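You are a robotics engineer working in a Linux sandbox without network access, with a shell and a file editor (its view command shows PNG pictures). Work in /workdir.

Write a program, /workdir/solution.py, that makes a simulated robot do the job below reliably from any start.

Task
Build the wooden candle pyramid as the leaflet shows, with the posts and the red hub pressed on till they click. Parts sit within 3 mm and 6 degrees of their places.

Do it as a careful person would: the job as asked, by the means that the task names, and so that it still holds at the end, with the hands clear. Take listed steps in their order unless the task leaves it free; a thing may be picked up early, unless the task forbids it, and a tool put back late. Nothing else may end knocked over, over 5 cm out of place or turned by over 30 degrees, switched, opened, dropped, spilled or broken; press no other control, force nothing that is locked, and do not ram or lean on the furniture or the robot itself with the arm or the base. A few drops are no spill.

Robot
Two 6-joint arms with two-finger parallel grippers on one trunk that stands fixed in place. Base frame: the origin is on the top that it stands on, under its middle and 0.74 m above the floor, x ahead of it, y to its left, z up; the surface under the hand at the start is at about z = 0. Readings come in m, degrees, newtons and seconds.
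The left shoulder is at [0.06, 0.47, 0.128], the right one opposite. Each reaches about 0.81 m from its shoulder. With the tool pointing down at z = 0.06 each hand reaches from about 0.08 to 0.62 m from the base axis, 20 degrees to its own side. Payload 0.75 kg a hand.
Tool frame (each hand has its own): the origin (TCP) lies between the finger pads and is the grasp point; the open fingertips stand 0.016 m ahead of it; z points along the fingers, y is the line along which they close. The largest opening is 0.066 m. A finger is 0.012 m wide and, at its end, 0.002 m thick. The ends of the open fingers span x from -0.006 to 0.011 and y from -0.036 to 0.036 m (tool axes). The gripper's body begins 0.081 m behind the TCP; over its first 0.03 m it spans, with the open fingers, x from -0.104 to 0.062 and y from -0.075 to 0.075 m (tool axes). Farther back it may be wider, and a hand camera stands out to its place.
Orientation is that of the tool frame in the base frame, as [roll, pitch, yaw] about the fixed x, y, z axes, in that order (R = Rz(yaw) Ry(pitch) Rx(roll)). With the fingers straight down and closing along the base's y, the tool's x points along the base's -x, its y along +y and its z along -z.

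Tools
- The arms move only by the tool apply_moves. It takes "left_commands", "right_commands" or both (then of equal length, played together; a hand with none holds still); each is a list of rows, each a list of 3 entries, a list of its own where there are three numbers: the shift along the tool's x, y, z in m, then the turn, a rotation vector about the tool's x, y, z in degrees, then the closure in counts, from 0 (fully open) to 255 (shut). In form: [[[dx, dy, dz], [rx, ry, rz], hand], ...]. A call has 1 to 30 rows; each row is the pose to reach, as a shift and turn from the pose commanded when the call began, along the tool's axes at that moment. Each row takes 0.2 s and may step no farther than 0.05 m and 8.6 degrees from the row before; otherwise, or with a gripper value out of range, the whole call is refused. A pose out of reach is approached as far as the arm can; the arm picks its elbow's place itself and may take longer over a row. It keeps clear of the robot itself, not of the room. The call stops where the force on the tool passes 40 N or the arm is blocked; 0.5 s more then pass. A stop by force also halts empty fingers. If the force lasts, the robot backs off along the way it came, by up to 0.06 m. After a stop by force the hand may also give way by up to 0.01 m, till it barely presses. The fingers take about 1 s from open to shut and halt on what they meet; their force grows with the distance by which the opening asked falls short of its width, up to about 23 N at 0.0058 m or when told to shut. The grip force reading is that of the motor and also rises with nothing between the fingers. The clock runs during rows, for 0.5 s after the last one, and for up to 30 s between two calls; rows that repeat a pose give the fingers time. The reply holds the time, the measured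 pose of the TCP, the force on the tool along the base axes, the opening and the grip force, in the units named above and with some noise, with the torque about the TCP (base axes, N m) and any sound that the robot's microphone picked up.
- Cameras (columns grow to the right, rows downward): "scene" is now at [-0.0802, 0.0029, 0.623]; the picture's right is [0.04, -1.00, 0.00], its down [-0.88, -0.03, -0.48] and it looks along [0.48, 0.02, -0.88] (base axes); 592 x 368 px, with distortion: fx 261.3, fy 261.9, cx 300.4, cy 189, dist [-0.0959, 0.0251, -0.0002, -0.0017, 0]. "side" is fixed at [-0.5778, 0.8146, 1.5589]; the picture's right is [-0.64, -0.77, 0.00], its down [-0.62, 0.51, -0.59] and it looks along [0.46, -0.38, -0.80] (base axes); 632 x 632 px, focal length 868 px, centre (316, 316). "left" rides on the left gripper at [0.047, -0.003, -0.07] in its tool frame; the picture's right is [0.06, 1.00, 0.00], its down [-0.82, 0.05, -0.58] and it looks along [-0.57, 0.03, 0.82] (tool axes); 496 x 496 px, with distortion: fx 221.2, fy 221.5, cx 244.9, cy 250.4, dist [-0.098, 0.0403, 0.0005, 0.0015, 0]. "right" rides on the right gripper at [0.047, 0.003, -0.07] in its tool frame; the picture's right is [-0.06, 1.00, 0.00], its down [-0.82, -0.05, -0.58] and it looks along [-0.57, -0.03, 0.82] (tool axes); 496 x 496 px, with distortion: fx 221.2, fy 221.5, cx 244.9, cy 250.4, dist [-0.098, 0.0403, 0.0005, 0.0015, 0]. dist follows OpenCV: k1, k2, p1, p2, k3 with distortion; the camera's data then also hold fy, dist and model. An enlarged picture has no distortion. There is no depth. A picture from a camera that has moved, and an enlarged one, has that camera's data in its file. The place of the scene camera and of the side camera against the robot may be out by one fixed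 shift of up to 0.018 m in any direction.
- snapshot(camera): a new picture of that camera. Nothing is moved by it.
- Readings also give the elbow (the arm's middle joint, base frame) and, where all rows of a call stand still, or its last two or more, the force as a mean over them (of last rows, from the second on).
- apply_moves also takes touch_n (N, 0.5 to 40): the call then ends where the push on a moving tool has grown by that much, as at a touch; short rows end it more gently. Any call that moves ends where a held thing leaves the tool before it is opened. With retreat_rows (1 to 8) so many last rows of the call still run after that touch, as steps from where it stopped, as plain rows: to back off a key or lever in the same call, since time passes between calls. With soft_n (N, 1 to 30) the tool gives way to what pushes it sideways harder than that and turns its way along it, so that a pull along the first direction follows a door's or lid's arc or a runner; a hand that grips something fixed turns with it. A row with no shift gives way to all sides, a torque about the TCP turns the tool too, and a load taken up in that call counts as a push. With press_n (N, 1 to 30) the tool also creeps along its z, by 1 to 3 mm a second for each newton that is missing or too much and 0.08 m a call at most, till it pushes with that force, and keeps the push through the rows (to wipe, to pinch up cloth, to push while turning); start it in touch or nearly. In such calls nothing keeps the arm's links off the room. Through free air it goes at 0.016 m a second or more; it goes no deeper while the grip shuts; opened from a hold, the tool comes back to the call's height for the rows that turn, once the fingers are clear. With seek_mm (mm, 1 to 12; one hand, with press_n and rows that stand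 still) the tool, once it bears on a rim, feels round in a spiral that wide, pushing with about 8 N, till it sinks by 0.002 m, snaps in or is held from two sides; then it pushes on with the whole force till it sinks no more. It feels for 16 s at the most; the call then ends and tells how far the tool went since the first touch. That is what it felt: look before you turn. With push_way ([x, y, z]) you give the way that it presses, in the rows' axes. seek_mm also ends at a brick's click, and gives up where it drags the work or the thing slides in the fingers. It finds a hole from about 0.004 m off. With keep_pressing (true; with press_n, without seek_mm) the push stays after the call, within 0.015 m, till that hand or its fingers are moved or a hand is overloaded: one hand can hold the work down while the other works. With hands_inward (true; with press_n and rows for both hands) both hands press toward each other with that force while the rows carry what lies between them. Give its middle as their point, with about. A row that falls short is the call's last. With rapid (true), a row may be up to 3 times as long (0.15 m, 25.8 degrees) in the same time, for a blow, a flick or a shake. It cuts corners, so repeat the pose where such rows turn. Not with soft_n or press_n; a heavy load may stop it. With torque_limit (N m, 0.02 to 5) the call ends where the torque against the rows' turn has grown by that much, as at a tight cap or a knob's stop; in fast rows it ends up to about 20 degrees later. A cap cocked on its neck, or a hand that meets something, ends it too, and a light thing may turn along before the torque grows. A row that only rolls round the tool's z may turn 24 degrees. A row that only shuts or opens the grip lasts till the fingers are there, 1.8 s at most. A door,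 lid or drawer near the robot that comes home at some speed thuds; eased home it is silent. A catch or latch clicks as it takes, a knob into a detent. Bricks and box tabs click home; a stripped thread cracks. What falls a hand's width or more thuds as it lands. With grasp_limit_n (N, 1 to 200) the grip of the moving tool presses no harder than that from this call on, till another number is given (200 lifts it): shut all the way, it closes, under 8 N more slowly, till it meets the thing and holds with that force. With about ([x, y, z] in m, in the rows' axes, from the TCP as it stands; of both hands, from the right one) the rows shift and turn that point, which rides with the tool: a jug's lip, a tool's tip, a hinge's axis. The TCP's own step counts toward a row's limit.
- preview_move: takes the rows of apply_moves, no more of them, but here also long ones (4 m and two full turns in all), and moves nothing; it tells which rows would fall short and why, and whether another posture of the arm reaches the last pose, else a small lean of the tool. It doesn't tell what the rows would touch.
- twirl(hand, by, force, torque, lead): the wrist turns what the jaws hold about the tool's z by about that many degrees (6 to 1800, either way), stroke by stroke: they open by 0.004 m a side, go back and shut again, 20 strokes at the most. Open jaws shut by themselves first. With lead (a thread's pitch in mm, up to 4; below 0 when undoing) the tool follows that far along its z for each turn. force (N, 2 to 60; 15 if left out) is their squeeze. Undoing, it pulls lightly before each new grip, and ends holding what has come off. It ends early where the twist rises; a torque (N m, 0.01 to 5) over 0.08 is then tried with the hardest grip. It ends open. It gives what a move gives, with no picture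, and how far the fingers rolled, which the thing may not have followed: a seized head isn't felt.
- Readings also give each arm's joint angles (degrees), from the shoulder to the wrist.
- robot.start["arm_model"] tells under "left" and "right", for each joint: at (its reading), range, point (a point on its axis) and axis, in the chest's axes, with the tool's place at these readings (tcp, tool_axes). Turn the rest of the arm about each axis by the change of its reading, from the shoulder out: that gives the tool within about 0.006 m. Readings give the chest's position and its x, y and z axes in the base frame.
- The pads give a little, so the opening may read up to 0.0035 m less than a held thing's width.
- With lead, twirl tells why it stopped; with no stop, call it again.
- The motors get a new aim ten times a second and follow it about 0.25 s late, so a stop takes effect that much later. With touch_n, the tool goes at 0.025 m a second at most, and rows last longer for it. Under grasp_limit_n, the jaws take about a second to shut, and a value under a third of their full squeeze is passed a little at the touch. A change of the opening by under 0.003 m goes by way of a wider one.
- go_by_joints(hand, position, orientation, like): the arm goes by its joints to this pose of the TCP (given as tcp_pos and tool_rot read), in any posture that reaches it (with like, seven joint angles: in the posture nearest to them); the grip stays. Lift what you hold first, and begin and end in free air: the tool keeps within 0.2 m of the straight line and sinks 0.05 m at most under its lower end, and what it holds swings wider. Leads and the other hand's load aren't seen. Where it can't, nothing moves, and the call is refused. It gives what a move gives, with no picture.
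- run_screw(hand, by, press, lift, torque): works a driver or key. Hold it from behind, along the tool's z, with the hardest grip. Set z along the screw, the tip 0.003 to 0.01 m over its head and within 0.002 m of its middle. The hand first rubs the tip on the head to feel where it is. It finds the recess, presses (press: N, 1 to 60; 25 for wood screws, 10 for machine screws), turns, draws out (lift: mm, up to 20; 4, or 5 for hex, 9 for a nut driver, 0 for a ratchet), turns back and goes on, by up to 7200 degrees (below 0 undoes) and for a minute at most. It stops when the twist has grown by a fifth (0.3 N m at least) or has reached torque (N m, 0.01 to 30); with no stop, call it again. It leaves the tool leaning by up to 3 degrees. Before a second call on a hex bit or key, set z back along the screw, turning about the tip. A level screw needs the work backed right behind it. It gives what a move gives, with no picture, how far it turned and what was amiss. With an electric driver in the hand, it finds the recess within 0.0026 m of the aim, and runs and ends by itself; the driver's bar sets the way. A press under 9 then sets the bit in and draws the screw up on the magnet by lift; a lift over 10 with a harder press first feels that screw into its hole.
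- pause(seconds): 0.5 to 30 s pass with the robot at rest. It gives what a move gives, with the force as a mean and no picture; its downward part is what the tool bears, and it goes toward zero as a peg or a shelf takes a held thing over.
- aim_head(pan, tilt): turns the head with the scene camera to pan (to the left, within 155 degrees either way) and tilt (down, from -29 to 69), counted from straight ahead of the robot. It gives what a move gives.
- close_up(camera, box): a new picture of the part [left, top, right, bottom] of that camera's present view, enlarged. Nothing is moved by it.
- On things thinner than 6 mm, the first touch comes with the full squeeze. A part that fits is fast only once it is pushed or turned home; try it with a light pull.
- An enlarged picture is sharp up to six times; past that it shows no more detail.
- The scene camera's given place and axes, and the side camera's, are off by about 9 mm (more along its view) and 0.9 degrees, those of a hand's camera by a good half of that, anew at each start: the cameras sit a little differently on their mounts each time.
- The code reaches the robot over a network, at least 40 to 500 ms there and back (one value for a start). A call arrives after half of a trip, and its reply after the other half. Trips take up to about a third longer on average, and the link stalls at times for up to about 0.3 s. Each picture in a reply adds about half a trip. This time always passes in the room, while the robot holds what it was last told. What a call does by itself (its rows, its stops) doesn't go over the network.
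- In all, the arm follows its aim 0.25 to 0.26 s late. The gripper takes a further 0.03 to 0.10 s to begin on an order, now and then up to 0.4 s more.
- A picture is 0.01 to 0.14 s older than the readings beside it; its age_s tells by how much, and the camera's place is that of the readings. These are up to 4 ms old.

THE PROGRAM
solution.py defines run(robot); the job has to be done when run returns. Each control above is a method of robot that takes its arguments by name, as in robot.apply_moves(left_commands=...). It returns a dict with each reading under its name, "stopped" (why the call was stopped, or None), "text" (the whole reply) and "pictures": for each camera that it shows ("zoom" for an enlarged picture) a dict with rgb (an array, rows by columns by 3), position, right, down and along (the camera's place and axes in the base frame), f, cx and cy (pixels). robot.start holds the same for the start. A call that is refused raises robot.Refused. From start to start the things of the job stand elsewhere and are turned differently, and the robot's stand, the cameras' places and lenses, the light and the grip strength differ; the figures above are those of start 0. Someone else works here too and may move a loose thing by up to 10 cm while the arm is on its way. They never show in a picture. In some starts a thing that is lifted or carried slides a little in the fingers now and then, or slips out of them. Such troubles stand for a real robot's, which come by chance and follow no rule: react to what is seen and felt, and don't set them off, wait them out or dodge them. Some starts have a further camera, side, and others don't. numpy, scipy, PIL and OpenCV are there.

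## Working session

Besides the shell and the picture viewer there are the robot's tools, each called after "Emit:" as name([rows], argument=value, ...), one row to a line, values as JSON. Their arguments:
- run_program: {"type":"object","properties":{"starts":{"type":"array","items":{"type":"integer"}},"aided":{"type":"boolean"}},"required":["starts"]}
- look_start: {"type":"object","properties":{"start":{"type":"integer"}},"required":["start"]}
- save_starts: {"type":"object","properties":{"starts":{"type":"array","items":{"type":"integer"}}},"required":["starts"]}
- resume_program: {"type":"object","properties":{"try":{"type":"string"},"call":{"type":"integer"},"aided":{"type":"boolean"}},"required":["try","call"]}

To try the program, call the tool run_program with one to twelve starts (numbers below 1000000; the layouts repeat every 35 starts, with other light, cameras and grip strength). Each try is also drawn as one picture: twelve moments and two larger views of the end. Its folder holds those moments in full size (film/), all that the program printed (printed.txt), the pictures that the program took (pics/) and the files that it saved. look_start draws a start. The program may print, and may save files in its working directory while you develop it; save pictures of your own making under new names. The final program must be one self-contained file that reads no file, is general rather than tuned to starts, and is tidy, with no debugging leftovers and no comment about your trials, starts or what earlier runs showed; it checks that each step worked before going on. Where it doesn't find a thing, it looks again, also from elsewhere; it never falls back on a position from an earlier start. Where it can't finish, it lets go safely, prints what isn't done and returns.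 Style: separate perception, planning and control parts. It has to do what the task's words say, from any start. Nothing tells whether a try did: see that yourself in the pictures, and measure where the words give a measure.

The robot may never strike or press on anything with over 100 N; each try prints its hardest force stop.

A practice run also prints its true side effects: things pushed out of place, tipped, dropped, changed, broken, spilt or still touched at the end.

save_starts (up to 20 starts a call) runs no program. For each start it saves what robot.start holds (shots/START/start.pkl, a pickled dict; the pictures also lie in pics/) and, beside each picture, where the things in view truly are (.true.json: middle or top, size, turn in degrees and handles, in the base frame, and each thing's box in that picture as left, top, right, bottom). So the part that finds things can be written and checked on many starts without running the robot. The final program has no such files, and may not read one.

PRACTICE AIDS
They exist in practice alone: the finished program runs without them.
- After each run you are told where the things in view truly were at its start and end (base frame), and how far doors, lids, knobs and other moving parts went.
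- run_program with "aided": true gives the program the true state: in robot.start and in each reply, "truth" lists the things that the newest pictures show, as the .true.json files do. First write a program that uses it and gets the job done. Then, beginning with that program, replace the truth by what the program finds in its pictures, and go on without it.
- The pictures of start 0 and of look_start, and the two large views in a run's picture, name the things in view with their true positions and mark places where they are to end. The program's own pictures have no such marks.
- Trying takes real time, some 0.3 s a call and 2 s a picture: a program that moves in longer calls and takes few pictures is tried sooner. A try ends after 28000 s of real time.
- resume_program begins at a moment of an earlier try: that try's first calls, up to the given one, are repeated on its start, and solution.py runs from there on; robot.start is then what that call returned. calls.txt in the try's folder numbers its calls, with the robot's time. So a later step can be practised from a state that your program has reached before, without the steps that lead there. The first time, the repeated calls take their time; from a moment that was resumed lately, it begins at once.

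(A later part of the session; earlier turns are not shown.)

```bash
cd /workdir; cat src/g_eyes.py src/h_survey.py
```

```text
# ======================================================================================
# Perception: taking pictures and measuring known things in them
# ======================================================================================

def camera_frame(picture):
    left, _, right = np.linalg.svd(np.c_[picture['right'], picture['down'], picture['along']])
    return pose(left @ right, 1000 * np.array(picture['position']))


class Camera(Body):
    def __init__(self, belief, name, picture):
        super().__init__(belief)
        self.name, self.palette = name, Palette(picture['rgb'])
        self.size = np.array(picture['rgb'].shape[1::-1])
        self.lens = np.array([[picture['f'], 0, picture['cx']], [0, picture.get('fy', picture['f']), picture['cy']], [0, 0, 1]])
        self.distortion = np.array(picture.get('dist', np.zeros(5)), float)

    def box_round(self, points, margin, zoom=6):
        """The part of the picture, in its proportions, that shows these points of the world."""
        seen = carry(inverse(self.world()), points)
        seen = np.c_[np.clip(seen[:, :2] / seen[:, 2:].clip(10), -1.3, 1.3), np.ones(len(seen))]
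        pixels = cv2.projectPoints(seen, np.zeros(3), np.zeros(3), self.lens, self.distortion)[0][:, 0]
        low, high = np.clip(pixels.min(0) - margin, 0, self.size), np.clip(pixels.max(0) + margin, 0, self.size)
        size = self.size * np.clip(((high - low) / self.size).max(), min(1 / zoom, 1), 1)
        corner = np.clip((low + high - size) / 2, 0, self.size - size)
        return [int(value) for value in (*corner, *(corner + size))]


class Eyes:
    """Measures things with the cameras and corrects the belief."""

    FINEST = 0.2

    def __init__(self, rig, scene):
        self.rig, self.belief, self.scene = rig, rig.belief, scene

    def take(self, camera, box):
        picture = self.rig.call('close_up', camera=camera.name, box=box)['pictures']['zoom']
        if camera.name in self.rig.hands:
            self.rig.hands[camera.name].follow(camera_frame(picture) @ inverse(camera.link))
        else:
            camera.link = camera_frame(picture)
        return View(picture, camera.palette)

    def frame(self, camera, bodies, slack=0):
        """A close-up of these things, with room for the doubt about them."""
        points = np.vstack([carry(body.world(), body.kind.cloud) for body in bodies])
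        zoom = 6
        for body in bodies:
            frame, spread, _ = self.belief.between(camera, body)
            scale = norm(carry(frame, body.kind.solid.bounds()[0])) / camera.lens[0, 0]
            slack = max(slack, 2.5 * np.sqrt(np.diag(spread)[:3].max()) / scale)
            zoom = min(zoom, scale / self.FINEST)
        return self.take(camera, camera.box_round(points, 8 + slack, zoom))

    def others(self, camera, *without):
        """All else that may show or hide something, in the camera's frame."""
        hand, eye = self.rig.hands.get(camera.name), inverse(camera.world())
        shapes = self.scene.shapes(hand, *without) + (hand.shapes()[:1] if hand else [])
        return [(solid, eye @ frame) for solid, frame in shapes]

    def fit(self, camera, view, body, change=np.eye(4)):
        """The best fit near where the thing is believed to be after this change."""
        prior, spread, _ = self.belief.between(camera, body)
        steps = adjoint(inverse(change))
        prior, spread = prior @ change, steps @ spread @ steps.T + Belief.MODEL_ERROR
        sight = (view, body.kind.solid, self.others(camera, body))
        best = Fit([sight], prior, spread)
        start = best_shift(sight, prior, spread)
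        if norm(start[:3, 3] - best.frame[:3, 3]) > 1.5:
            best = max(best, Fit([sight], prior, spread, start), key=Fit.merit)
        best.change = change
        return best

    def measure(self, camera, view, body, changes=(np.eye(4),)):
        """Fits the thing near where it is believed to be, or may have slid; tells whether it was there."""
        fit = max((self.fit(camera, view, body, change) for change in changes), key=Fit.merit)
        if fit.support < 0.72 and body.slack is not None:
            firm = self.belief.spread.copy()
            body.loosen(*body.slack)
            loose = max((self.fit(camera, view, body, change) for change in changes), key=Fit.merit)
            if loose.trusted() and loose.support > fit.support + 0.1:
                fit = loose
            else:
                self.belief.spread = firm
        if fit.trusted():
            body.change(fit.change)
            self.belief.learn(camera, body, fit.frame, fit.information, fit.pull)
        return fit.trusted()

    def look(self, camera, body):
        return self.measure(camera, self.frame(camera, [body]), body)

    def measure_turning(self, camera, view, body):
        """Measures a thing that may have turned about its axis by any angle."""
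        fitted = [part for part in self.scene.things if part.parent is body]
        points, materials = landmarks([(body.kind.solid, np.eye(4))] + [(part.kind.solid, part.frame) for part in fitted])
        prior, frame = self.belief.between(camera, body)[0], self.fit(camera, view, body).frame
        frame = frame @ spin(-difference(prior, frame)[5])
        angles = np.arange(-180, 180, 1.5)
        seen = np.array([carry(frame @ spin(angle), points) for angle in angles])
        shown = view.shows(seen, self.others(camera, *self.scene.family(body)))
        scores = np.where(shown, view.like(materials, view.project(seen)), 0.5).mean(1) - np.abs(angles) / 6000
        body.change(spin(angles[scores.argmax()]))
        body.loosen((0.1, 0.1, 0.1, 0.2, 0.2, 3))
        return self.measure(camera, view, body)

    def find_mount(self, hand):
        """Finds where the camera sits on the hand from the fingers, seen at two openings."""
        sights = []
        for gap in (26, 56):
            hand.set_gap(gap)
            view = self.take(hand.camera, [int(side) for side in hand.camera.size.take([0, 1, 0, 1]) * (0.22, 0.2, 0.78, 0.76)])
            sights.append((view, make_fingers(hand.gap, False), ()))
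        prior = start = inverse(hand.camera.link)
        for reach, step, width in ((18, 2, 6), (2, 0.5, 3)):
            offsets = grid(*[np.arange(-reach, reach + step, step)] * 3)
            scores = sum(Outline(view, solid, start).scan(offsets, width) for view, solid, _ in sights)
            start = moved(start, offsets[scores.argmax()])
        fit = Fit(sights, prior, np.diag(np.square([7, 7, 7, 0.6, 0.6, 0.6])), start)
        if fit.support > 0.45:
            hand.camera.put(hand, prior @ inverse(fit.frame), (0.15, 0.15, 0.2, 0.1, 0.1, 0.1))
        return fit.support > 0.45


def landmarks(members, count=400):
    """Points on top of the (solid, frame) pairs by which a turn about the z axis shows, and their materials."""
    rings = np.array([heading(angle) for angle in range(0, 360, 2)]) * np.arange(14, 100, 2)[:, None, None]
    rays = unit(rings.reshape(-1, 3) - 3000 * Z)
    far, material = cast_all([(solid, shift(z=-3000) @ frame) for solid, frame in members], rays)[:2]
    ring = material.reshape(rings.shape[:2])
    rarity = (ring[:, :, None] != ring[:, None]).mean(2).ravel() * np.isfinite(far) / np.linalg.norm(rings, axis=2).ravel()
    chosen = np.searchsorted(np.cumsum(rarity), (np.arange(count) + 0.5) / count * rarity.sum())
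    return 3000 * Z + rays[chosen] * far[chosen, None], material[chosen]


def best_shift(sight, frame, spread):
    """The frame, shifted within its doubt to where the colours along the outline agree best."""
    view, solid, others = sight
    outline = Outline(view, solid, frame, others)
    sizes, axes = np.linalg.eigh(frame[:3, :3] @ spread[:3, :3] @ frame[:3, :3].T)
    middle, radius = solid.bounds()
    middle = carry(frame, middle)
    across = np.maximum(np.linalg.norm(np.cross(axes.T, unit(middle)), axis=1), radius / norm(middle))
    stride = max(1.5 * outline.scale, (np.sqrt(sizes.clip(0)) * across).max() / 6)
    counts = (3 * np.sqrt(sizes.clip(0)) * across / stride).astype(int)
    offsets = grid(*(np.arange(-count, count + 1) for count in counts)) * (stride / across) @ axes.T
    return moved(frame, offsets[outline.scan(offsets, max(2, stride / outline.scale)).argmax()])


# ======================================================================================
# Perception: finding things whose places are not known
# ======================================================================================

def stencil(kind, frame):
    """Points on the thing as the camera would see it, their materials, a ring round it, and its heart."""
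    middle, radius = kind.solid.bounds()
    middle, span = carry(frame, middle), np.linspace(-1.15, 1.15, 39) * radius
    rays = unit(middle + grid(span, span, [0]) @ turn_between(Z, middle).T)
    far, material = (layer.reshape(39, 39) for layer in cast_all([(kind.solid, frame)], rays)[:2])
    gap, nearest = ndimage.distance_transform_edt(~np.isfinite(far), return_indices=True)
    points = rays.reshape(39, 39, 3) * far[tuple(nearest)][..., None]
    low = carry(inverse(frame), points)[..., 2] < 100
    depth = ndimage.distance_transform_edt(low & (material == kind.colour))
    heart = points.reshape(-1, 3)[(depth - np.linalg.norm(points - middle, axis=2) / radius).argmax()]
    inside, ring = low & (gap == 0), low & (gap > 1) & (gap < 2.3)
    thin = inside.sum() // 70 + 1
    return points[inside][::thin], material[inside][::thin], points[ring][::ring.sum() // 50 + 1], heart


class Search:
    """Matches the things' colours with those parts of a view that nothing known explains."""

    CELL, LEAST = 220, 0.5

    def __init__(self, view, eye, others):
        self.view, self.eye = view, eye
        self.stride = max(1, round(3 * view.focal / eye[2, 3] * -eye[2, 2]))
        self.looks = view.looks[:, ::self.stride, ::self.stride]
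        self.rays = view.rays(grid(*(np.arange(count) * self.stride for count in self.looks.shape[1:]))[:, ::-1])
        self.taken = np.zeros(self.looks.shape, bool)
        self.taken[:] = (self.rays @ eye[2, :3] > -0.2).reshape(self.looks.shape[1:])
        for solid, frame in others:
            self.explain(solid, frame)

    def explain(self, solid, frame):
        material = cast_all([(solid, frame)], self.rays)[1].reshape(self.looks.shape[1:])
        for stuff in set(np.unique(material)) - {TABLE}:
            layers = slice(None) if stuff in (GRIPPER, BROWN, PAPER) else stuff
            self.taken[layers] |= cv2.dilate(np.uint8(material == stuff), np.ones((5, 5))) > 0

    def sample(self, layers, material, points):
        pixels = self.view.project(points)
        column, row = np.moveaxis(np.rint(pixels / self.stride).astype(int), -1, 0)
        return layers[material, row.clip(0, layers.shape[1] - 1), column.clip(0, layers.shape[2] - 1)]

    def slide(self, rays, point):
        """The level shifts, in the camera's frame, that bring the point onto each ray."""
        up = self.eye[2, :3]
        return rays * ((point @ up) / (rays @ up))[:, None] - point

    def placings(self, kind, rests, seeds):
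        """Frames in every rest and heading near each group of seeds, with that group."""
        below = inverse(self.eye)[:3, 3]
        spots = carry(self.eye, below + self.slide(seeds, below))[:, :2]
        cells = np.unique(spots // self.CELL, axis=0, return_inverse=True)[1].ravel()
        for cell, rest in itertools.product(np.unique(cells), rests):
            for yaw in kind.yaws(rest):
                frame = spin(yaw) @ rest
                middle = carry(frame, kind.solid.bounds()[0])[:2]
                yield shift(*(spots[cells == cell].mean(0) - middle)) @ frame, seeds[cells == cell]

    def candidates(self, kind, rests, seats=()):
        """Frames in the world where the thing may be, resting anywhere or in a seat; the likeliest first."""
        fresh = self.looks * ~self.taken
        shown = np.maximum(np.maximum(fresh, fresh[kind.colour]), np.float32(0.45) * self.taken.any(0))
        radius, inward = kind.solid.bounds()[1], inverse(self.eye)
        seeds = np.zeros(fresh.shape[1:], bool)
        seeds[::int(radius / 100) + 1, ::int(radius / 100) + 1] = True
        seeds = self.rays[(seeds & (fresh[kind.colour] > 0.6)).ravel()]
        found = []
        for frame, near in [*self.placings(kind, rests, seeds), *((seat, None) for seat in seats)]:
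            inside, material, ring, heart = stencil(kind, inward @ frame)
            shifts = np.zeros((1, 3)) if near is None else self.slide(near, heart)
            scores = self.sample(shown, material, inside + shifts[:, None]).mean(1)
            shifts, scores = shifts[scores > self.LEAST], scores[scores > self.LEAST]
            scores = scores - self.sample(fresh, kind.colour, ring + shifts[:, None]).mean(1)
            while len(scores) and scores.max() > self.LEAST:
                best = shifts[scores.argmax()]
                found.append((scores.max() + (near is None), moved(frame, self.eye[:3, :3] @ best), inside + best))
                scores = np.where(np.linalg.norm(shifts - best, axis=1) > 0.7 * radius, scores, 0)
        tried = []
        for _, frame, inside in sorted(found, key=FIRST, reverse=True):
            marks = carry(frame, np.eye(3) * radius) * (kind.period > 0) + frame[:3, 3]
            free = self.sample(self.looks[kind.colour, None] * ~self.taken[kind.colour], 0, inside).mean() > 0.25
            if free and all(np.abs(marks - other).max() > 15 for other in tried):
                tried.append(marks)
                yield frame


class Survey:
    """Finds the table and everything on it."""

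    ON_TABLE = (300, 300, 0.1, 0.05, 0.05, 8)
    ASKEW = (300, 300, 2, 5, 5, 10)

    def __init__(self, rig, scene, eyes):
        self.rig, self.belief, self.scene, self.eyes = rig, rig.belief, scene, eyes

    def overview(self, camera):
        return self.eyes.take(camera, [0, 0, *map(int, camera.size)])

    def map_table(self, view):
        """Takes the table's edges from its green top, and tells walls from a neighbouring table."""
        eye = self.rig.head.world()
        green = ndimage.binary_opening(cv2.GaussianBlur(view.looks[TABLE], (0, 0), 1) > 0.6, iterations=2)
        labels = ndimage.label(green)[0]
        rays = view.rays(np.argwhere(labels == np.bincount(labels[green]).argmax())[:, ::-1]) @ eye[:3, :3].T
        points = eye[:3, 3] - rays * eye[2, 3] / rays[:, 2:]
        low, high = points.min(0), points.max(0)
        walled = []
        for turn in (0, 90, 180, 270):
            beyond = (low + high) / 2 + heading(turn) * ((high - low) / 2 + 50) + np.outer(range(-100, 300, 10), abs(heading(turn + 90)))
            walled.append(turn != 180 and view.like(WOOD, view.project(carry(inverse(eye), beyond))).mean() < 0.4)
        self.scene.table, self.scene.room = (low, high), [(make_room(low, high, walled), np.eye(4))]

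    def tiles(self, camera):
        """Enlarged pictures that together cover the camera's view."""
        for corner in grid((0.3, 0, 0.6), (0.15, 0.4)):
            yield self.eyes.take(camera, [int(side) for side in np.r_[corner, corner + 0.4] * np.tile(camera.size, 2)])

    def search(self, camera, view):
        """Looks for all lost things in this view; when few are left, also for fallen ones."""
        fallen = len(self.scene.lost()) < 6
        search = Search(view, camera.world(), self.eyes.others(camera))
        for kind in dict.fromkeys(thing.kind for thing in self.scene.lost()):
            wanted = [thing for thing in self.scene.lost() if thing.kind is kind]
            seats = [rack.world() @ seat for rack in self.scene.all(RACK) for seat in RACK_SEATS if kind is VANE]
            seats += [seat.world() for seat in self.scene.free(kind) if seat.parent in self.scene.pyramid()]
            search.eye, misses = camera.world(), 0
            for frame in search.candidates(kind, kind.rests if fallen else kind.rests[:1], seats):
                if self.confirm(camera, wanted[0], frame):
                    for member in self.scene.family(wanted.pop(0)):
                        search.explain(member.kind.solid, inverse(camera.world()) @ member.world())
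                else:
                    misses += 1
                if not wanted or misses > 2 + len(wanted):
                    break

    def confirm(self, camera, thing, frame):
        """Takes a closer look at a candidate, and keeps it if its edges are there."""
        standing = tilt_of(frame) < 1 and frame[2, 3] < 1 and thing.kind is not LEAFLET
        thing.put(None, frame, self.ON_TABLE if standing else self.ASKEW)
        thing.slack = None
        seen = self.belief.between(camera, thing)[0]
        ray = unit(inverse(seen)[:3, 3] - thing.kind.solid.bounds()[0])
        self.belief.learn(camera, thing, seen, np.pad((np.eye(3) - np.outer(ray, ray)) / 4 ** 2, (0, 3)))
        view = self.eyes.frame(camera, [thing])
        self.scene.found.add(thing)
        turning = thing.kind in (BASE, TURNTABLE, HUB) and tilt_of(frame) < 5
        if (self.eyes.measure_turning if turning else self.eyes.measure)(camera, view, thing):
            self.scene.settle(thing, (1, 1, 1, 1, 1, 2))
        else:
            self.scene.forget(thing)
        return thing in self.scene.found

    def gone(self, camera, view, thing):
        """Whether the view shows the thing's place without the thing."""
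        points, materials = stencil(thing.kind, inverse(camera.world()) @ thing.world())[:2]
        shown = view.shows(points, self.eyes.others(camera, thing), 2)
        like = np.maximum(view.like(materials, view.project(points)), view.like(thing.kind.colour, view.project(points)))
        return shown.mean() > 0.5 and like[shown].mean() < 0.45

    def review(self):
        """Forgets the loose things that have left their places, and looks for all that is lost."""
        head = self.rig.head
        view = self.overview(head)
        for thing in self.scene.loose():
            if thing.kind is not LEAFLET and self.gone(head, view, thing) and not self.eyes.look(head, thing):
                self.scene.forget(thing)
        return view

    def sweep(self, camera, view):
        """Searches the camera's whole view, then piece by piece; tells whether all is found."""
        for piece in itertools.chain([view], self.tiles(camera)):
            self.search(camera, piece)
            if not self.scene.lost():
                return True
        return False
```

```bash
cd /workdir; cat src/j_space.py src/k_plan.py
```

```text
# ======================================================================================
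# Planning: free space, and routes through it
# ======================================================================================

TOOL = 6


def bunches(link, points, margins, size=16):
    """Splits a link's points into equal groups of neighbours. A row is: x, y, z, the room to keep, the link."""
    groups, done = [np.c_[points, np.broadcast_to(margins, len(points)), np.full(len(points), link)]], []
    while groups:
        group = groups.pop()
        if len(group) <= size:
            done.append(np.resize(group, (size, 5)))
        else:
            group = group[np.argsort(group[:, np.ptp(group[:, :3], axis=0).argmax()])]
            groups += np.split(group, [size * -(-len(group) // (2 * size))])
    return np.array(done)


@functools.lru_cache(32)
def arm_bunches(gap):
    tips, whole = make_fingers(gap, False).cloud(4), make_fingers(gap).cloud(9)
    hand = np.vstack([tips, whole[whole[:, 2] < -30.5], PALM.cloud(10)])
    links = [solid.cloud(22) for solid in LINKS]
    links[1] = links[1][links[1][:, 2] > 45]
    return np.vstack([bunches(TOOL, hand, np.interp(hand[:, 2], (-90, -30, 10), (7, 4, 1))),
                      *(bunches(link, links[link], 12) for link in range(1, len(links)))])


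class Space:
    """What one arm must keep clear of, with its fingers at a gap and perhaps a load in them."""

    def __init__(self, kinematics, shapes, gap, load=None, leeway=0):
        self.kinematics = kinematics
        rows = arm_bunches(round(gap)) if load is None else np.vstack([arm_bunches(round(gap)), bunches(TOOL, load, 1)])
        self.points, self.margins, self.links = rows[..., :3], rows[..., 3] - leeway, rows[:, 0, 4].astype(int)
        self.middles = (self.points.min(1) + self.points.max(1)) / 2
        self.radii = (np.linalg.norm(self.points - self.middles[:, None], axis=2) + self.margins).max(1)
        self.shapes = [(solid, inverse(frame)) for solid, frame in shapes]
        self.balls = np.array([(*carry(frame, solid.bounds()[0]), solid.bounds()[1]) for solid, frame in shapes])

    def rooms(self, postures, enough):
        """The least spare room of the arm in each posture; below 0 it does not fit."""
        frames = np.stack(self.kinematics.frames(postures), 1)
        places = frames[:, self.links, :3]
        middles = (places[..., :3] @ self.middles[..., None])[..., 0] + places[..., 3]
        least = np.where(((postures < JOINT_RANGE[:, 0]) | (postures > JOINT_RANGE[:, 1])).any(1), -np.inf, enough)

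        def narrow(distance, posture, bunch):
            close = distance(middles[posture, bunch, None], posture)[:, 0] - self.radii[bunch] < least[posture]
            posture, bunch = posture[close], bunch[close]
            if len(posture):
                place = places[posture, bunch]
                points = self.points[bunch] @ place[..., :3].transpose(0, 2, 1) + place[:, None, :, 3]
                np.minimum.at(least, posture, (distance(points, posture) - self.margins[bunch]).min(1))

        narrow(lambda points, _: points[..., 2], *np.nonzero(middles[..., 2] - self.radii < enough))
        apart = cdist(middles.reshape(-1, 3), self.balls[:, :3]).reshape(*middles.shape[:2], -1)
        near = apart - self.balls[:, 3] - self.radii[:, None] < enough
        for index in np.flatnonzero(near.any((0, 1))):
            solid, inward = self.shapes[index]
            narrow(lambda points, _: solid.distance(carry(inward, points)), *np.nonzero(near[..., index]))
        for link, solid in enumerate(LINKS[:3]):
            own = frames[:, link]
            narrow(lambda points, posture: solid.distance((points - own[posture, None, :3, 3]) @ own[posture, :3, :3]),
                   *np.nonzero(np.tile(self.links == TOOL, (len(postures), 1))))
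        return least

    def room(self, joints, enough=25.0):
        return float(self.rooms(np.array([joints]), enough)[0])

    def room_at(self, *tools, enough=25.0):
        """The least room at these tool poses."""
        postures = [self.kinematics.solve(tool) for tool in tools]
        return -np.inf if any(joints is None for joints in postures) else self.rooms(np.array(postures), enough).min()

    def room_along(self, tool, *ways, enough=25.0):
        """The least room at this pose and on straight ways from it."""
        room = self.room_at(tool, enough=enough)
        tools = [moved(tool, way * share) for way in ways for share in np.linspace(0, 1, int(norm(way) / 12) + 2)[1:]]
        return room if room < 0 else self.room_at(*tools, enough=room)

    def route(self, start, goal, margin, grace=0):
        """Postures from start to goal, joined by straight lines of the joints; None if there are none.

        The margin is less near an end that has less room, and begins to grow at the distance `grace` from it."""
        ends = np.array([start, goal])
        places, spare = self.kinematics.forward(ends)[:, :3, 3], self.rooms(ends, 8.0) - 1

        def clear(postures):
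            away = (cdist(self.kinematics.forward(postures)[:, :3, 3], places) - grace).clip(0)
            need = (spare + 0.1 * away).min(1).clip(None, margin)
            return self.rooms(postures, need.max()) >= need

        def joins(first, second):
            postures = np.linspace(first, second, int(joint_travel(second - first) / 12) + 5)[1:-1]
            return clear(postures[::5]).all() and clear(postures).all()

        if joins(start, goal):
            return [goal]
        vias = np.array(self.detours(start, goal) + self.detours(goal, start))
        nodes = np.vstack([ends, vias[clear(vias)]])
        lengths, checked = cdist(nodes * JOINT_LEVERS, nodes * JOINT_LEVERS) + 120, set()
        lengths[0, 1] = lengths[1, 0] = 0
        for _ in range(600):
            following, path = dijkstra(lengths, indices=1, return_predecessors=True)[1], [0]
            while path[-1] > 1 or len(path) == 1:
                path.append(following[path[-1]])
            if path[-1] < 0:
                break
            for leg in sorted(set(zip(path, path[1:])) - checked):
                if not joins(*nodes[list(leg)]):
                    lengths[leg] = lengths[leg[::-1]] = 0
                    break
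                checked.add(leg)
            else:
                return list(nodes[path[1:]])
        return self.route(start, goal, margin, grace + 50) if grace < 100 else None

    def detours(self, joints, other):
        """Postures above and beside this one, and high ones on the way to the other."""
        tool = self.kinematics.forward(joints)
        ways = [Z * up + heading(joints[0] + turn) * aside for up, aside in ((10, 35), (60, 50), (130, 80))
                for turn in range(0, 360, 60)] + [Z * 40, Z * 90, Z * 160, -50 * tool[:3, 2], -110 * tool[:3, 2]]
        vias = [self.kinematics.solve(moved(tool, way)) for way in ways]
        for lean, bend in ((0, 70), (-12, 85), (10, 45), (-10, 55)):
            vias += [np.array([joints[0], lean, bend, 0, 70, twist]) for twist in (joints[5], other[5])]
        return [via for via in vias if via is not None]


def joint_travel(change):
    """Roughly how far the gripper's points move for this change of the joints."""
    return norm(change * JOINT_LEVERS)


# ======================================================================================
# Planning: which hand takes which part where, and by which grip
# ======================================================================================

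class Grip:
    """The tool's frame in a part's, and the opening with which to take it. A spare grip only serves to move it."""

    def __init__(self, cost, frame, gap, spare=False):
        self.cost, self.frame, self.gap, self.spare = cost, frame, gap, spare


def pinches(z, depth, gap, best, fallen):
    """Grips on a turned part at the height z, with the TCP short of its axis by depth; and one to right it."""
    grips = [(abs(pitch - best) / 12, z, depth, pitch, False) for pitch in (10, 20, 30, 40)] + [(2, *fallen, True)]
    return [Grip(cost, pose(aimed(0, pitch), Z * z) @ shift(-1, 0, -depth), gap, spare) for cost, z, depth, pitch, spare in grips]


def nip(frame, yaw, pitch, beyond=0.0):
    """The tool on a straight part, with the fingertips this far beyond the frame's origin."""
    return frame @ pose(aimed(yaw, pitch)) @ shift(-2, 0, beyond - FINGER_TIP)


def crossbar_grips():
    return [Grip(abs(pitch - 20) / 12 + abs(x) / 15, nip(shift(x, 0, 5), 180, pitch), 40, abs(x) > 30 or pitch < 0)
            for x in (0, -30, 30, -60, 60) for pitch in (-15, 5, 20, 35)]


def vane_grips():
    grips = [Grip(abs(pitch - 22) / 12, nip(shift(1, 0, 3.5), 180, pitch), 22) for pitch in (10, 20, 30, 40)]
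    for yaw, pitch in itertools.product((0, 180), (-30, -10, 10, 25, 40)):
        for roll in range(0, 360, 15):
            stem = pose(rot(X * roll), (14, 0, 5.1))
            grips.append(Grip(1 + abs(wrap(roll, 90)) / 30, nip(stem, yaw, pitch, 3 + abs(wrap(roll, 90)) / 20), 24, True))
        for roll in (0, 180):
            blade = pose(rot(X * (BLADE_TWIST + roll)), (54, 0, 5))
            grips.append(Grip(4, nip(blade, yaw, pitch, 3.5), 48, True))
    return grips


class Handling:
    """How a kind is held and fitted.

    parting: the opening that lets it go; rim: its height over the seat where it meets it;
    aim: how closely it has to be lined up; spins: the turns about its axis that make no difference."""

    def __init__(self, grips, parting, rim, aim, spins=range(0, 360, 15), clicks=False):
        self.grips, self.parting, self.rim, self.aim, self.clicks = grips, parting, rim, aim, clicks
        self.spins = [spin(angle) for angle in spins]


HANDLING = {
    TURNTABLE: Handling(pinches(50, 4, 40, 28, (50, 4, 55)), 40, 12, 0.9),
    SNOWMAN: Handling(pinches(15, 9, 38, 28, (14, 9, 50)), 36, 7.8, 0.9),
    POST: Handling(pinches(52, 4, 36, 20, (56, 10, 48)), 34, 12.2, 0.8, clicks=True),
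    CANDLE: Handling(pinches(38, 6, 32, 22, (32, 13.5, 48)), 30, 11.2, 0.9),
    CROSSBAR: Handling(crossbar_grips(), 38, 16, 0.7, (0, 180)),
    HUB: Handling(pinches(26, 10, 34, 20, (26, 10, 48)), 32, 12, 0.8, clicks=True),
    VANE: Handling(vane_grips(), 17, 13, 0.6, (0,)),
}
STAND_OFF, LIFT = 45, 35
Move = collections.namedtuple('Move', 'cost hand part grip hold spot')


def strain(joints):
    """How awkward a posture is: near the end of the reach or of a joint's range, or twisted."""
    if joints is None or joints[2] < 30 or joints[4] < 16 or (np.abs(joints[[3, 5]]) > 158).any():
        return np.inf
    short = np.array([48 - joints[2], joints[2] - 140, 38 - joints[4], joints[4] - 105, abs(joints[5]) - 135]).clip(0)
    return float(abs(joints[3]) / 60 + abs(joints[5]) / 90 + short @ (0.15, 0.1, 0.12, 0.1, 0.1))


class Reach:
    """The best way for a hand to hold a part by one grip in one of several frames.

    Its floor is known at once; its cost, which counts the room round the hand, is worked out on demand."""

    def __init__(self, space, frames, grip, rise=LIFT):
        self.space, self.grip, self.rise, self.frame = space, grip, rise, None
        self.options = sorted(((strain(space.kinematics.solve(frame @ grip.frame)), frame)
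                               for frame in frames if frame[2] @ grip.frame[:, 2] < -0.5), key=FIRST)
        self.floor = self.options[0][0] if self.options else np.inf

    def cost(self):
        best = np.inf
        for floor, frame in self.options:
            if floor >= best - 0.3:
                break
            tool = frame @ self.grip.frame
            ways = (-STAND_OFF * tool[:3, 2], Z * self.rise)
            cost = max(floor, *(strain(self.space.kinematics.solve(moved(tool, way))) - 1 for way in ways))
            room = self.space.room_along(tool, *ways, enough=8.0) if cost < best else -1
            cost += (8 - room) / 3 if room >= 0 else np.inf
            if cost < best and -np.inf < self.space.room_at(moved(tool, ways[0] + Z * 50), enough=0.0) < 0:
                cost += 4
            if cost < best:
                best, self.frame = cost, frame
        return best

    def hold(self, part):
        """The tool's frame in the part's."""
        return inverse(part.world()) @ self.frame @ self.grip.frame


def cheapest(choices, count=1, limit=np.inf):
    """The best few of the choices (extra cost, reaches, anything), each with its whole cost first."""
    best = []
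    for floor, extra, reaches, about in sorted(((extra + sum(reach.floor for reach in reaches), extra, reaches, about)
                                                for extra, reaches, about in choices), key=FIRST):
        bar = best[-1][0] if len(best) == count else limit
        if floor >= bar:
            break
        for reach in reaches:
            floor += reach.cost - reach.floor if floor < bar else 0
        if floor < bar:
            best = sorted(best + [(floor, reaches, about)], key=FIRST)[:count]
    return best


class Planner:
    REGRIP = 7

    def __init__(self, scene):
        self.scene, self.hands = scene, list(scene.hands.values())
        self.grudges = collections.Counter()

    def space(self, hand, gap, *without, leeway=0):
        """The free space of the bare hand, with the other hand taken to be out of the way."""
        return Space(hand.kinematics, self.scene.shapes(hand.load, *self.hands, *without), gap, None, leeway)

    def roadway(self, hand):
        """The free space of the hand as it is now, load and all."""
        load = carry(hand.load.frame, hand.load.kind.cloud) if hand.load else None
        return Space(hand.kinematics, self.scene.shapes(hand.load, hand), hand.gap, load)

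    def at_rest(self, space, kind, frame, grip):
        return Reach(space, [frame @ turn for turn in HANDLING[kind].spins], grip)

    def at_seat(self, space, seat, grip):
        handling = HANDLING[seat.kind]
        return Reach(space, [seat.world() @ turn for turn in handling.spins], grip, rim_height(seat.kind) + 25)

    def picks(self, kind):
        """For each hand, loose part and grip: the extra cost and the reach."""
        for hand, part in itertools.product(self.hands, self.scene.loose(kind)):
            spaces = {gap: self.space(hand, gap, part) for gap in {grip.gap for grip in HANDLING[kind].grips}}
            frame = part.world()
            for grip in HANDLING[kind].grips:
                yield grip.cost + self.grudges[hand, grip], [self.at_rest(spaces[grip.gap], kind, frame, grip)], (hand, part)

    def fittings(self, kind):
        """For each hand, free seat and grip: the extra cost and the reach."""
        for hand in self.hands:
            space = self.space(hand, HANDLING[kind].parting)
            for seat, grip in itertools.product(self.scene.free(kind), HANDLING[kind].grips):
                if not grip.spare:
                    yield grip.cost + self.grudges[hand, grip], [self.at_seat(space, seat, grip)], (hand, seat)

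    def next_move(self, kind):
        """The best move of a loose part: straight to a seat, or to a spot from where it gets there."""
        picks, fittings = list(self.picks(kind)), list(self.fittings(kind))
        direct = [(extra, pick + fitting, (hand, part))
                  for (extra, pick, (hand, part)), (_, fitting, (other, _)) in itertools.product(picks, fittings)
                  if hand is other and pick[0].grip is fitting[0].grip]
        moves = [Move(cost, hand, part, pick.grip, pick.hold(part), None) for cost, (pick, _), (hand, part) in cheapest(direct)]
        if not moves or moves[0].cost > self.REGRIP + 6:
            firsts = [(cost, pick.grip, hand, (part, pick)) for cost, (pick,), (hand, part) in self.best_of_each(picks)]
            moves += [Move(cost, hand, part, pick.grip, pick.hold(part), put.frame) for cost, (put, _), (hand, (part, pick))
                      in cheapest(self.handovers(kind, firsts, fittings), limit=moves[0].cost if moves else np.inf)]
        return min(moves, key=FIRST, default=None)

    def best_of_each(self, choices):
        return [best for hand in self.hands for best in cheapest([choice for choice in choices if choice[2][0] is hand], 2)]

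    def handovers(self, kind, firsts, fittings):
        """The choices of setting a part down by one of the first grips, and taking it anew by one that fits it."""
        lasts = [(cost, fitting.grip, hand, None) for cost, (fitting,), (hand, _) in self.best_of_each(fittings)]
        spaces = {(hand, grip): self.space(hand, grip.gap) for _, grip, hand, _ in firsts + lasts}
        for spot in self.spots(kind) if firsts and lasts else ():
            puts, takes = ([(cost, self.at_rest(spaces[hand, grip], kind, spot, grip), (hand, about))
                            for cost, grip, hand, about in ends] for ends in (firsts, lasts))
            for (first, put, about), (last, take, _) in itertools.product(puts, takes):
                yield self.REGRIP + first + last, [put, take], about

    def held_grip(self, hand):
        """The grip by which the hand really holds its load."""
        return Grip(0, inverse(hand.load.frame), max(HANDLING[hand.load.kind].parting, hand.gap + 9))

    def seat_for(self, hand):
        """A seat that the load can be brought to as it is held, and its frame there; else None."""
        kind, grip = hand.load.kind, self.held_grip(hand)
        space = self.space(hand, grip.gap, leeway=2)
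        choices = [(0, [self.at_seat(space, seat, grip)], seat) for seat in self.scene.free(kind) if is_steady(kind, grip)]
        return next(((seat, reach.frame) for _, (reach,), seat in cheapest(choices)), None)

    def spot_for(self, hand, planned=None):
        """A frame on the table in which to set the load down as it is held; else None."""
        kind, grip = hand.load.kind, self.held_grip(hand)
        space = self.space(hand, grip.gap, leeway=2)
        options = (lambda: [(0, [self.at_rest(space, kind, planned, grip)], None)] if planned is not None else [],
                   lambda: self.handovers(kind, [(0, grip, hand, None)], list(self.fittings(kind))),
                   lambda: [(0, [self.at_rest(space, kind, spot, grip)], None) for spot in self.spots(kind)])
        return next((reaches[0].frame for choices in options for _, reaches, _ in cheapest(choices())), None)

    def supplier(self, kind):
        """The hand that is to fit the next parts to the rotor: the one nearest to them, if it reaches."""
        seat = self.scene.free(kind)[0]
        axis = seat.parent.world()[:3, 3]

        def cost(hand):
            facing = shift(*axis) @ spin(bearing(hand.kinematics.shoulder - axis) - yaw_of(seat.frame)) @ seat.frame
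            tool = moved(facing, Z * 40) @ HANDLING[kind].grips[2].frame
            away = sum(norm(hand.kinematics.shoulder - part.world()[:3, 3]) for part in self.scene.loose(kind))
            return strain(hand.kinematics.solve(tool)) > 3, away

        return min(self.hands, key=cost)

    def swing(self, hand, tool, kind):
        """How much nearer a swing of the rotor can bring a free seat to its supplier, and the poses of that swing."""
        best = (0, [])
        if not self.scene.free(kind):
            return best
        rotor = self.scene.one(TURNTABLE)
        axis, space = shift(*rotor.world()[:3, 3]), self.space(hand, HANDLING[kind].parting, *self.scene.family(rotor))
        facing = bearing(self.supplier(kind).kinematics.shoulder - axis[:3, 3])
        bearings = np.array([bearing(seat.world()[:3, 3] - axis[:3, 3]) - facing for seat in self.scene.free(kind)])
        for step in (-5, 5):
            tools = []
            for angle in range(step, 25 * step, step):
                tools.append(axis @ spin(angle) @ inverse(axis) @ tool)
                ends = (tools[-1], tools[-1] @ shift(z=-STAND_OFF))
                awkward = max(strain(hand.kinematics.solve(end)) for end in ends)
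                if awkward > 3.5 or space.room_at(*ends) < 3:
                    break
                before, after = (max(np.abs(wrap(bearings + turn)).min(), 20) for turn in (0, angle - 1.5 * step))
                best = max(best, (before - after - 8 * awkward, tools[:]), key=FIRST)
        return best

    def cranking(self, kind):
        """The best move that only turns the rotor, by a part already fitted to it."""
        moves = []
        for hand, seat in itertools.product(self.hands, self.scene.seats):
            if seat.kind is kind and seat.part and seat.parent is not self.scene.one(BASE):
                space = self.space(hand, HANDLING[kind].parting, seat.part)
                grips = [Grip(grip.cost, grip.frame, HANDLING[kind].parting) for grip in HANDLING[kind].grips if not grip.spare]
                for cost, (reach,), _ in cheapest([(grip.cost, [self.at_seat(space, seat, grip)], None) for grip in grips]):
                    gain = self.swing(hand, reach.frame @ reach.grip.frame, kind)[0]
                    moves += [Move(cost - gain / 10, hand, seat.part, reach.grip, reach.hold(seat.part), None)] * int(gain > 0)
        return min(moves, key=FIRST, default=None)

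    def outlook(self, hand, point, turn):
        """A pose well above everything from which the hand's camera sees the point, turned off the arm's heading."""
        yaw, space = bearing(point - hand.kinematics.shoulder) + turn, self.roadway(hand)
        for height, back, pitch in itertools.product((195, 250), (110, 160, 210), (15, 30) if turn else (35, 15)):
            tool = pose(aimed(yaw, pitch), point * (1, 1, 0) - heading(yaw) * back + Z * height)
            if strain(hand.kinematics.solve(tool)) < 3 and space.room_at(tool) >= 25:
                return tool
        return None

    def spots(self, kind):
        """Frames on the bare table where a part of this kind may be set down."""
        low, high = self.scene.table
        middle, radius = kind.solid.bounds()
        wide = np.linalg.norm((kind.cloud - middle)[:, :2], axis=1).max()
        places = np.pad(grid(*(np.arange(low[k] + 110, high[k] - 110, 45) for k in (0, 1))), ((0, 0), (0, 1)))
        absent = self.hands + [hand.load for hand in self.hands]
        room = np.min([solid.distance(carry(inverse(frame), places + Z * 10)) for solid, frame in self.scene.shapes(*absent)], 0)
        places = places[np.argsort(-np.minimum(room, wide + 50) + np.abs(places - (270, 0, 0)) @ (0.1, 0.04, 0))]
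        yaws = range(0, kind.period, 30) if kind.period >= 180 else [0]
        frames = (shift(*place) @ spin(yaw) @ shift(*-middle[:2]) @ kind.rests[0] for place in places[:40] for yaw in yaws)
        return [frame for frame in frames if self.scene.clearance(kind, frame, *absent) > 22]


def rim_height(kind):
    """The height over its seat where a part first meets the pyramid."""
    return SHAFT_TOP + WASHER_TOP - PLATE_TOP - POST_SHOULDER if kind is CROSSBAR else HANDLING[kind].rim


def is_steady(kind, grip):
    """Whether this grip is near enough to one that is meant for fitting the part."""
    handling = HANDLING[kind]
    steps = [difference(turn @ usual.frame, grip.frame) for usual in handling.grips if not usual.spare for turn in handling.spins]
    return abs(grip.frame[2, 1]) < 0.14 and any(norm(step[:3]) < 20 and norm(step[3:]) < 25 for step in steps)


def squarings(kind, hold):
    """The rolls by which a part may square itself between the closing fingers."""
    askew = wrap(bearing(hold[1:3, 1]), 90)
    if kind is not VANE or abs(askew) < 8:
        return [np.eye(4)]
    return [shift(z=5.1) @ pose(rot(X * roll)) @ shift(z=-5.1) for roll in (0, askew, askew - 90 * np.sign(askew))]
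```

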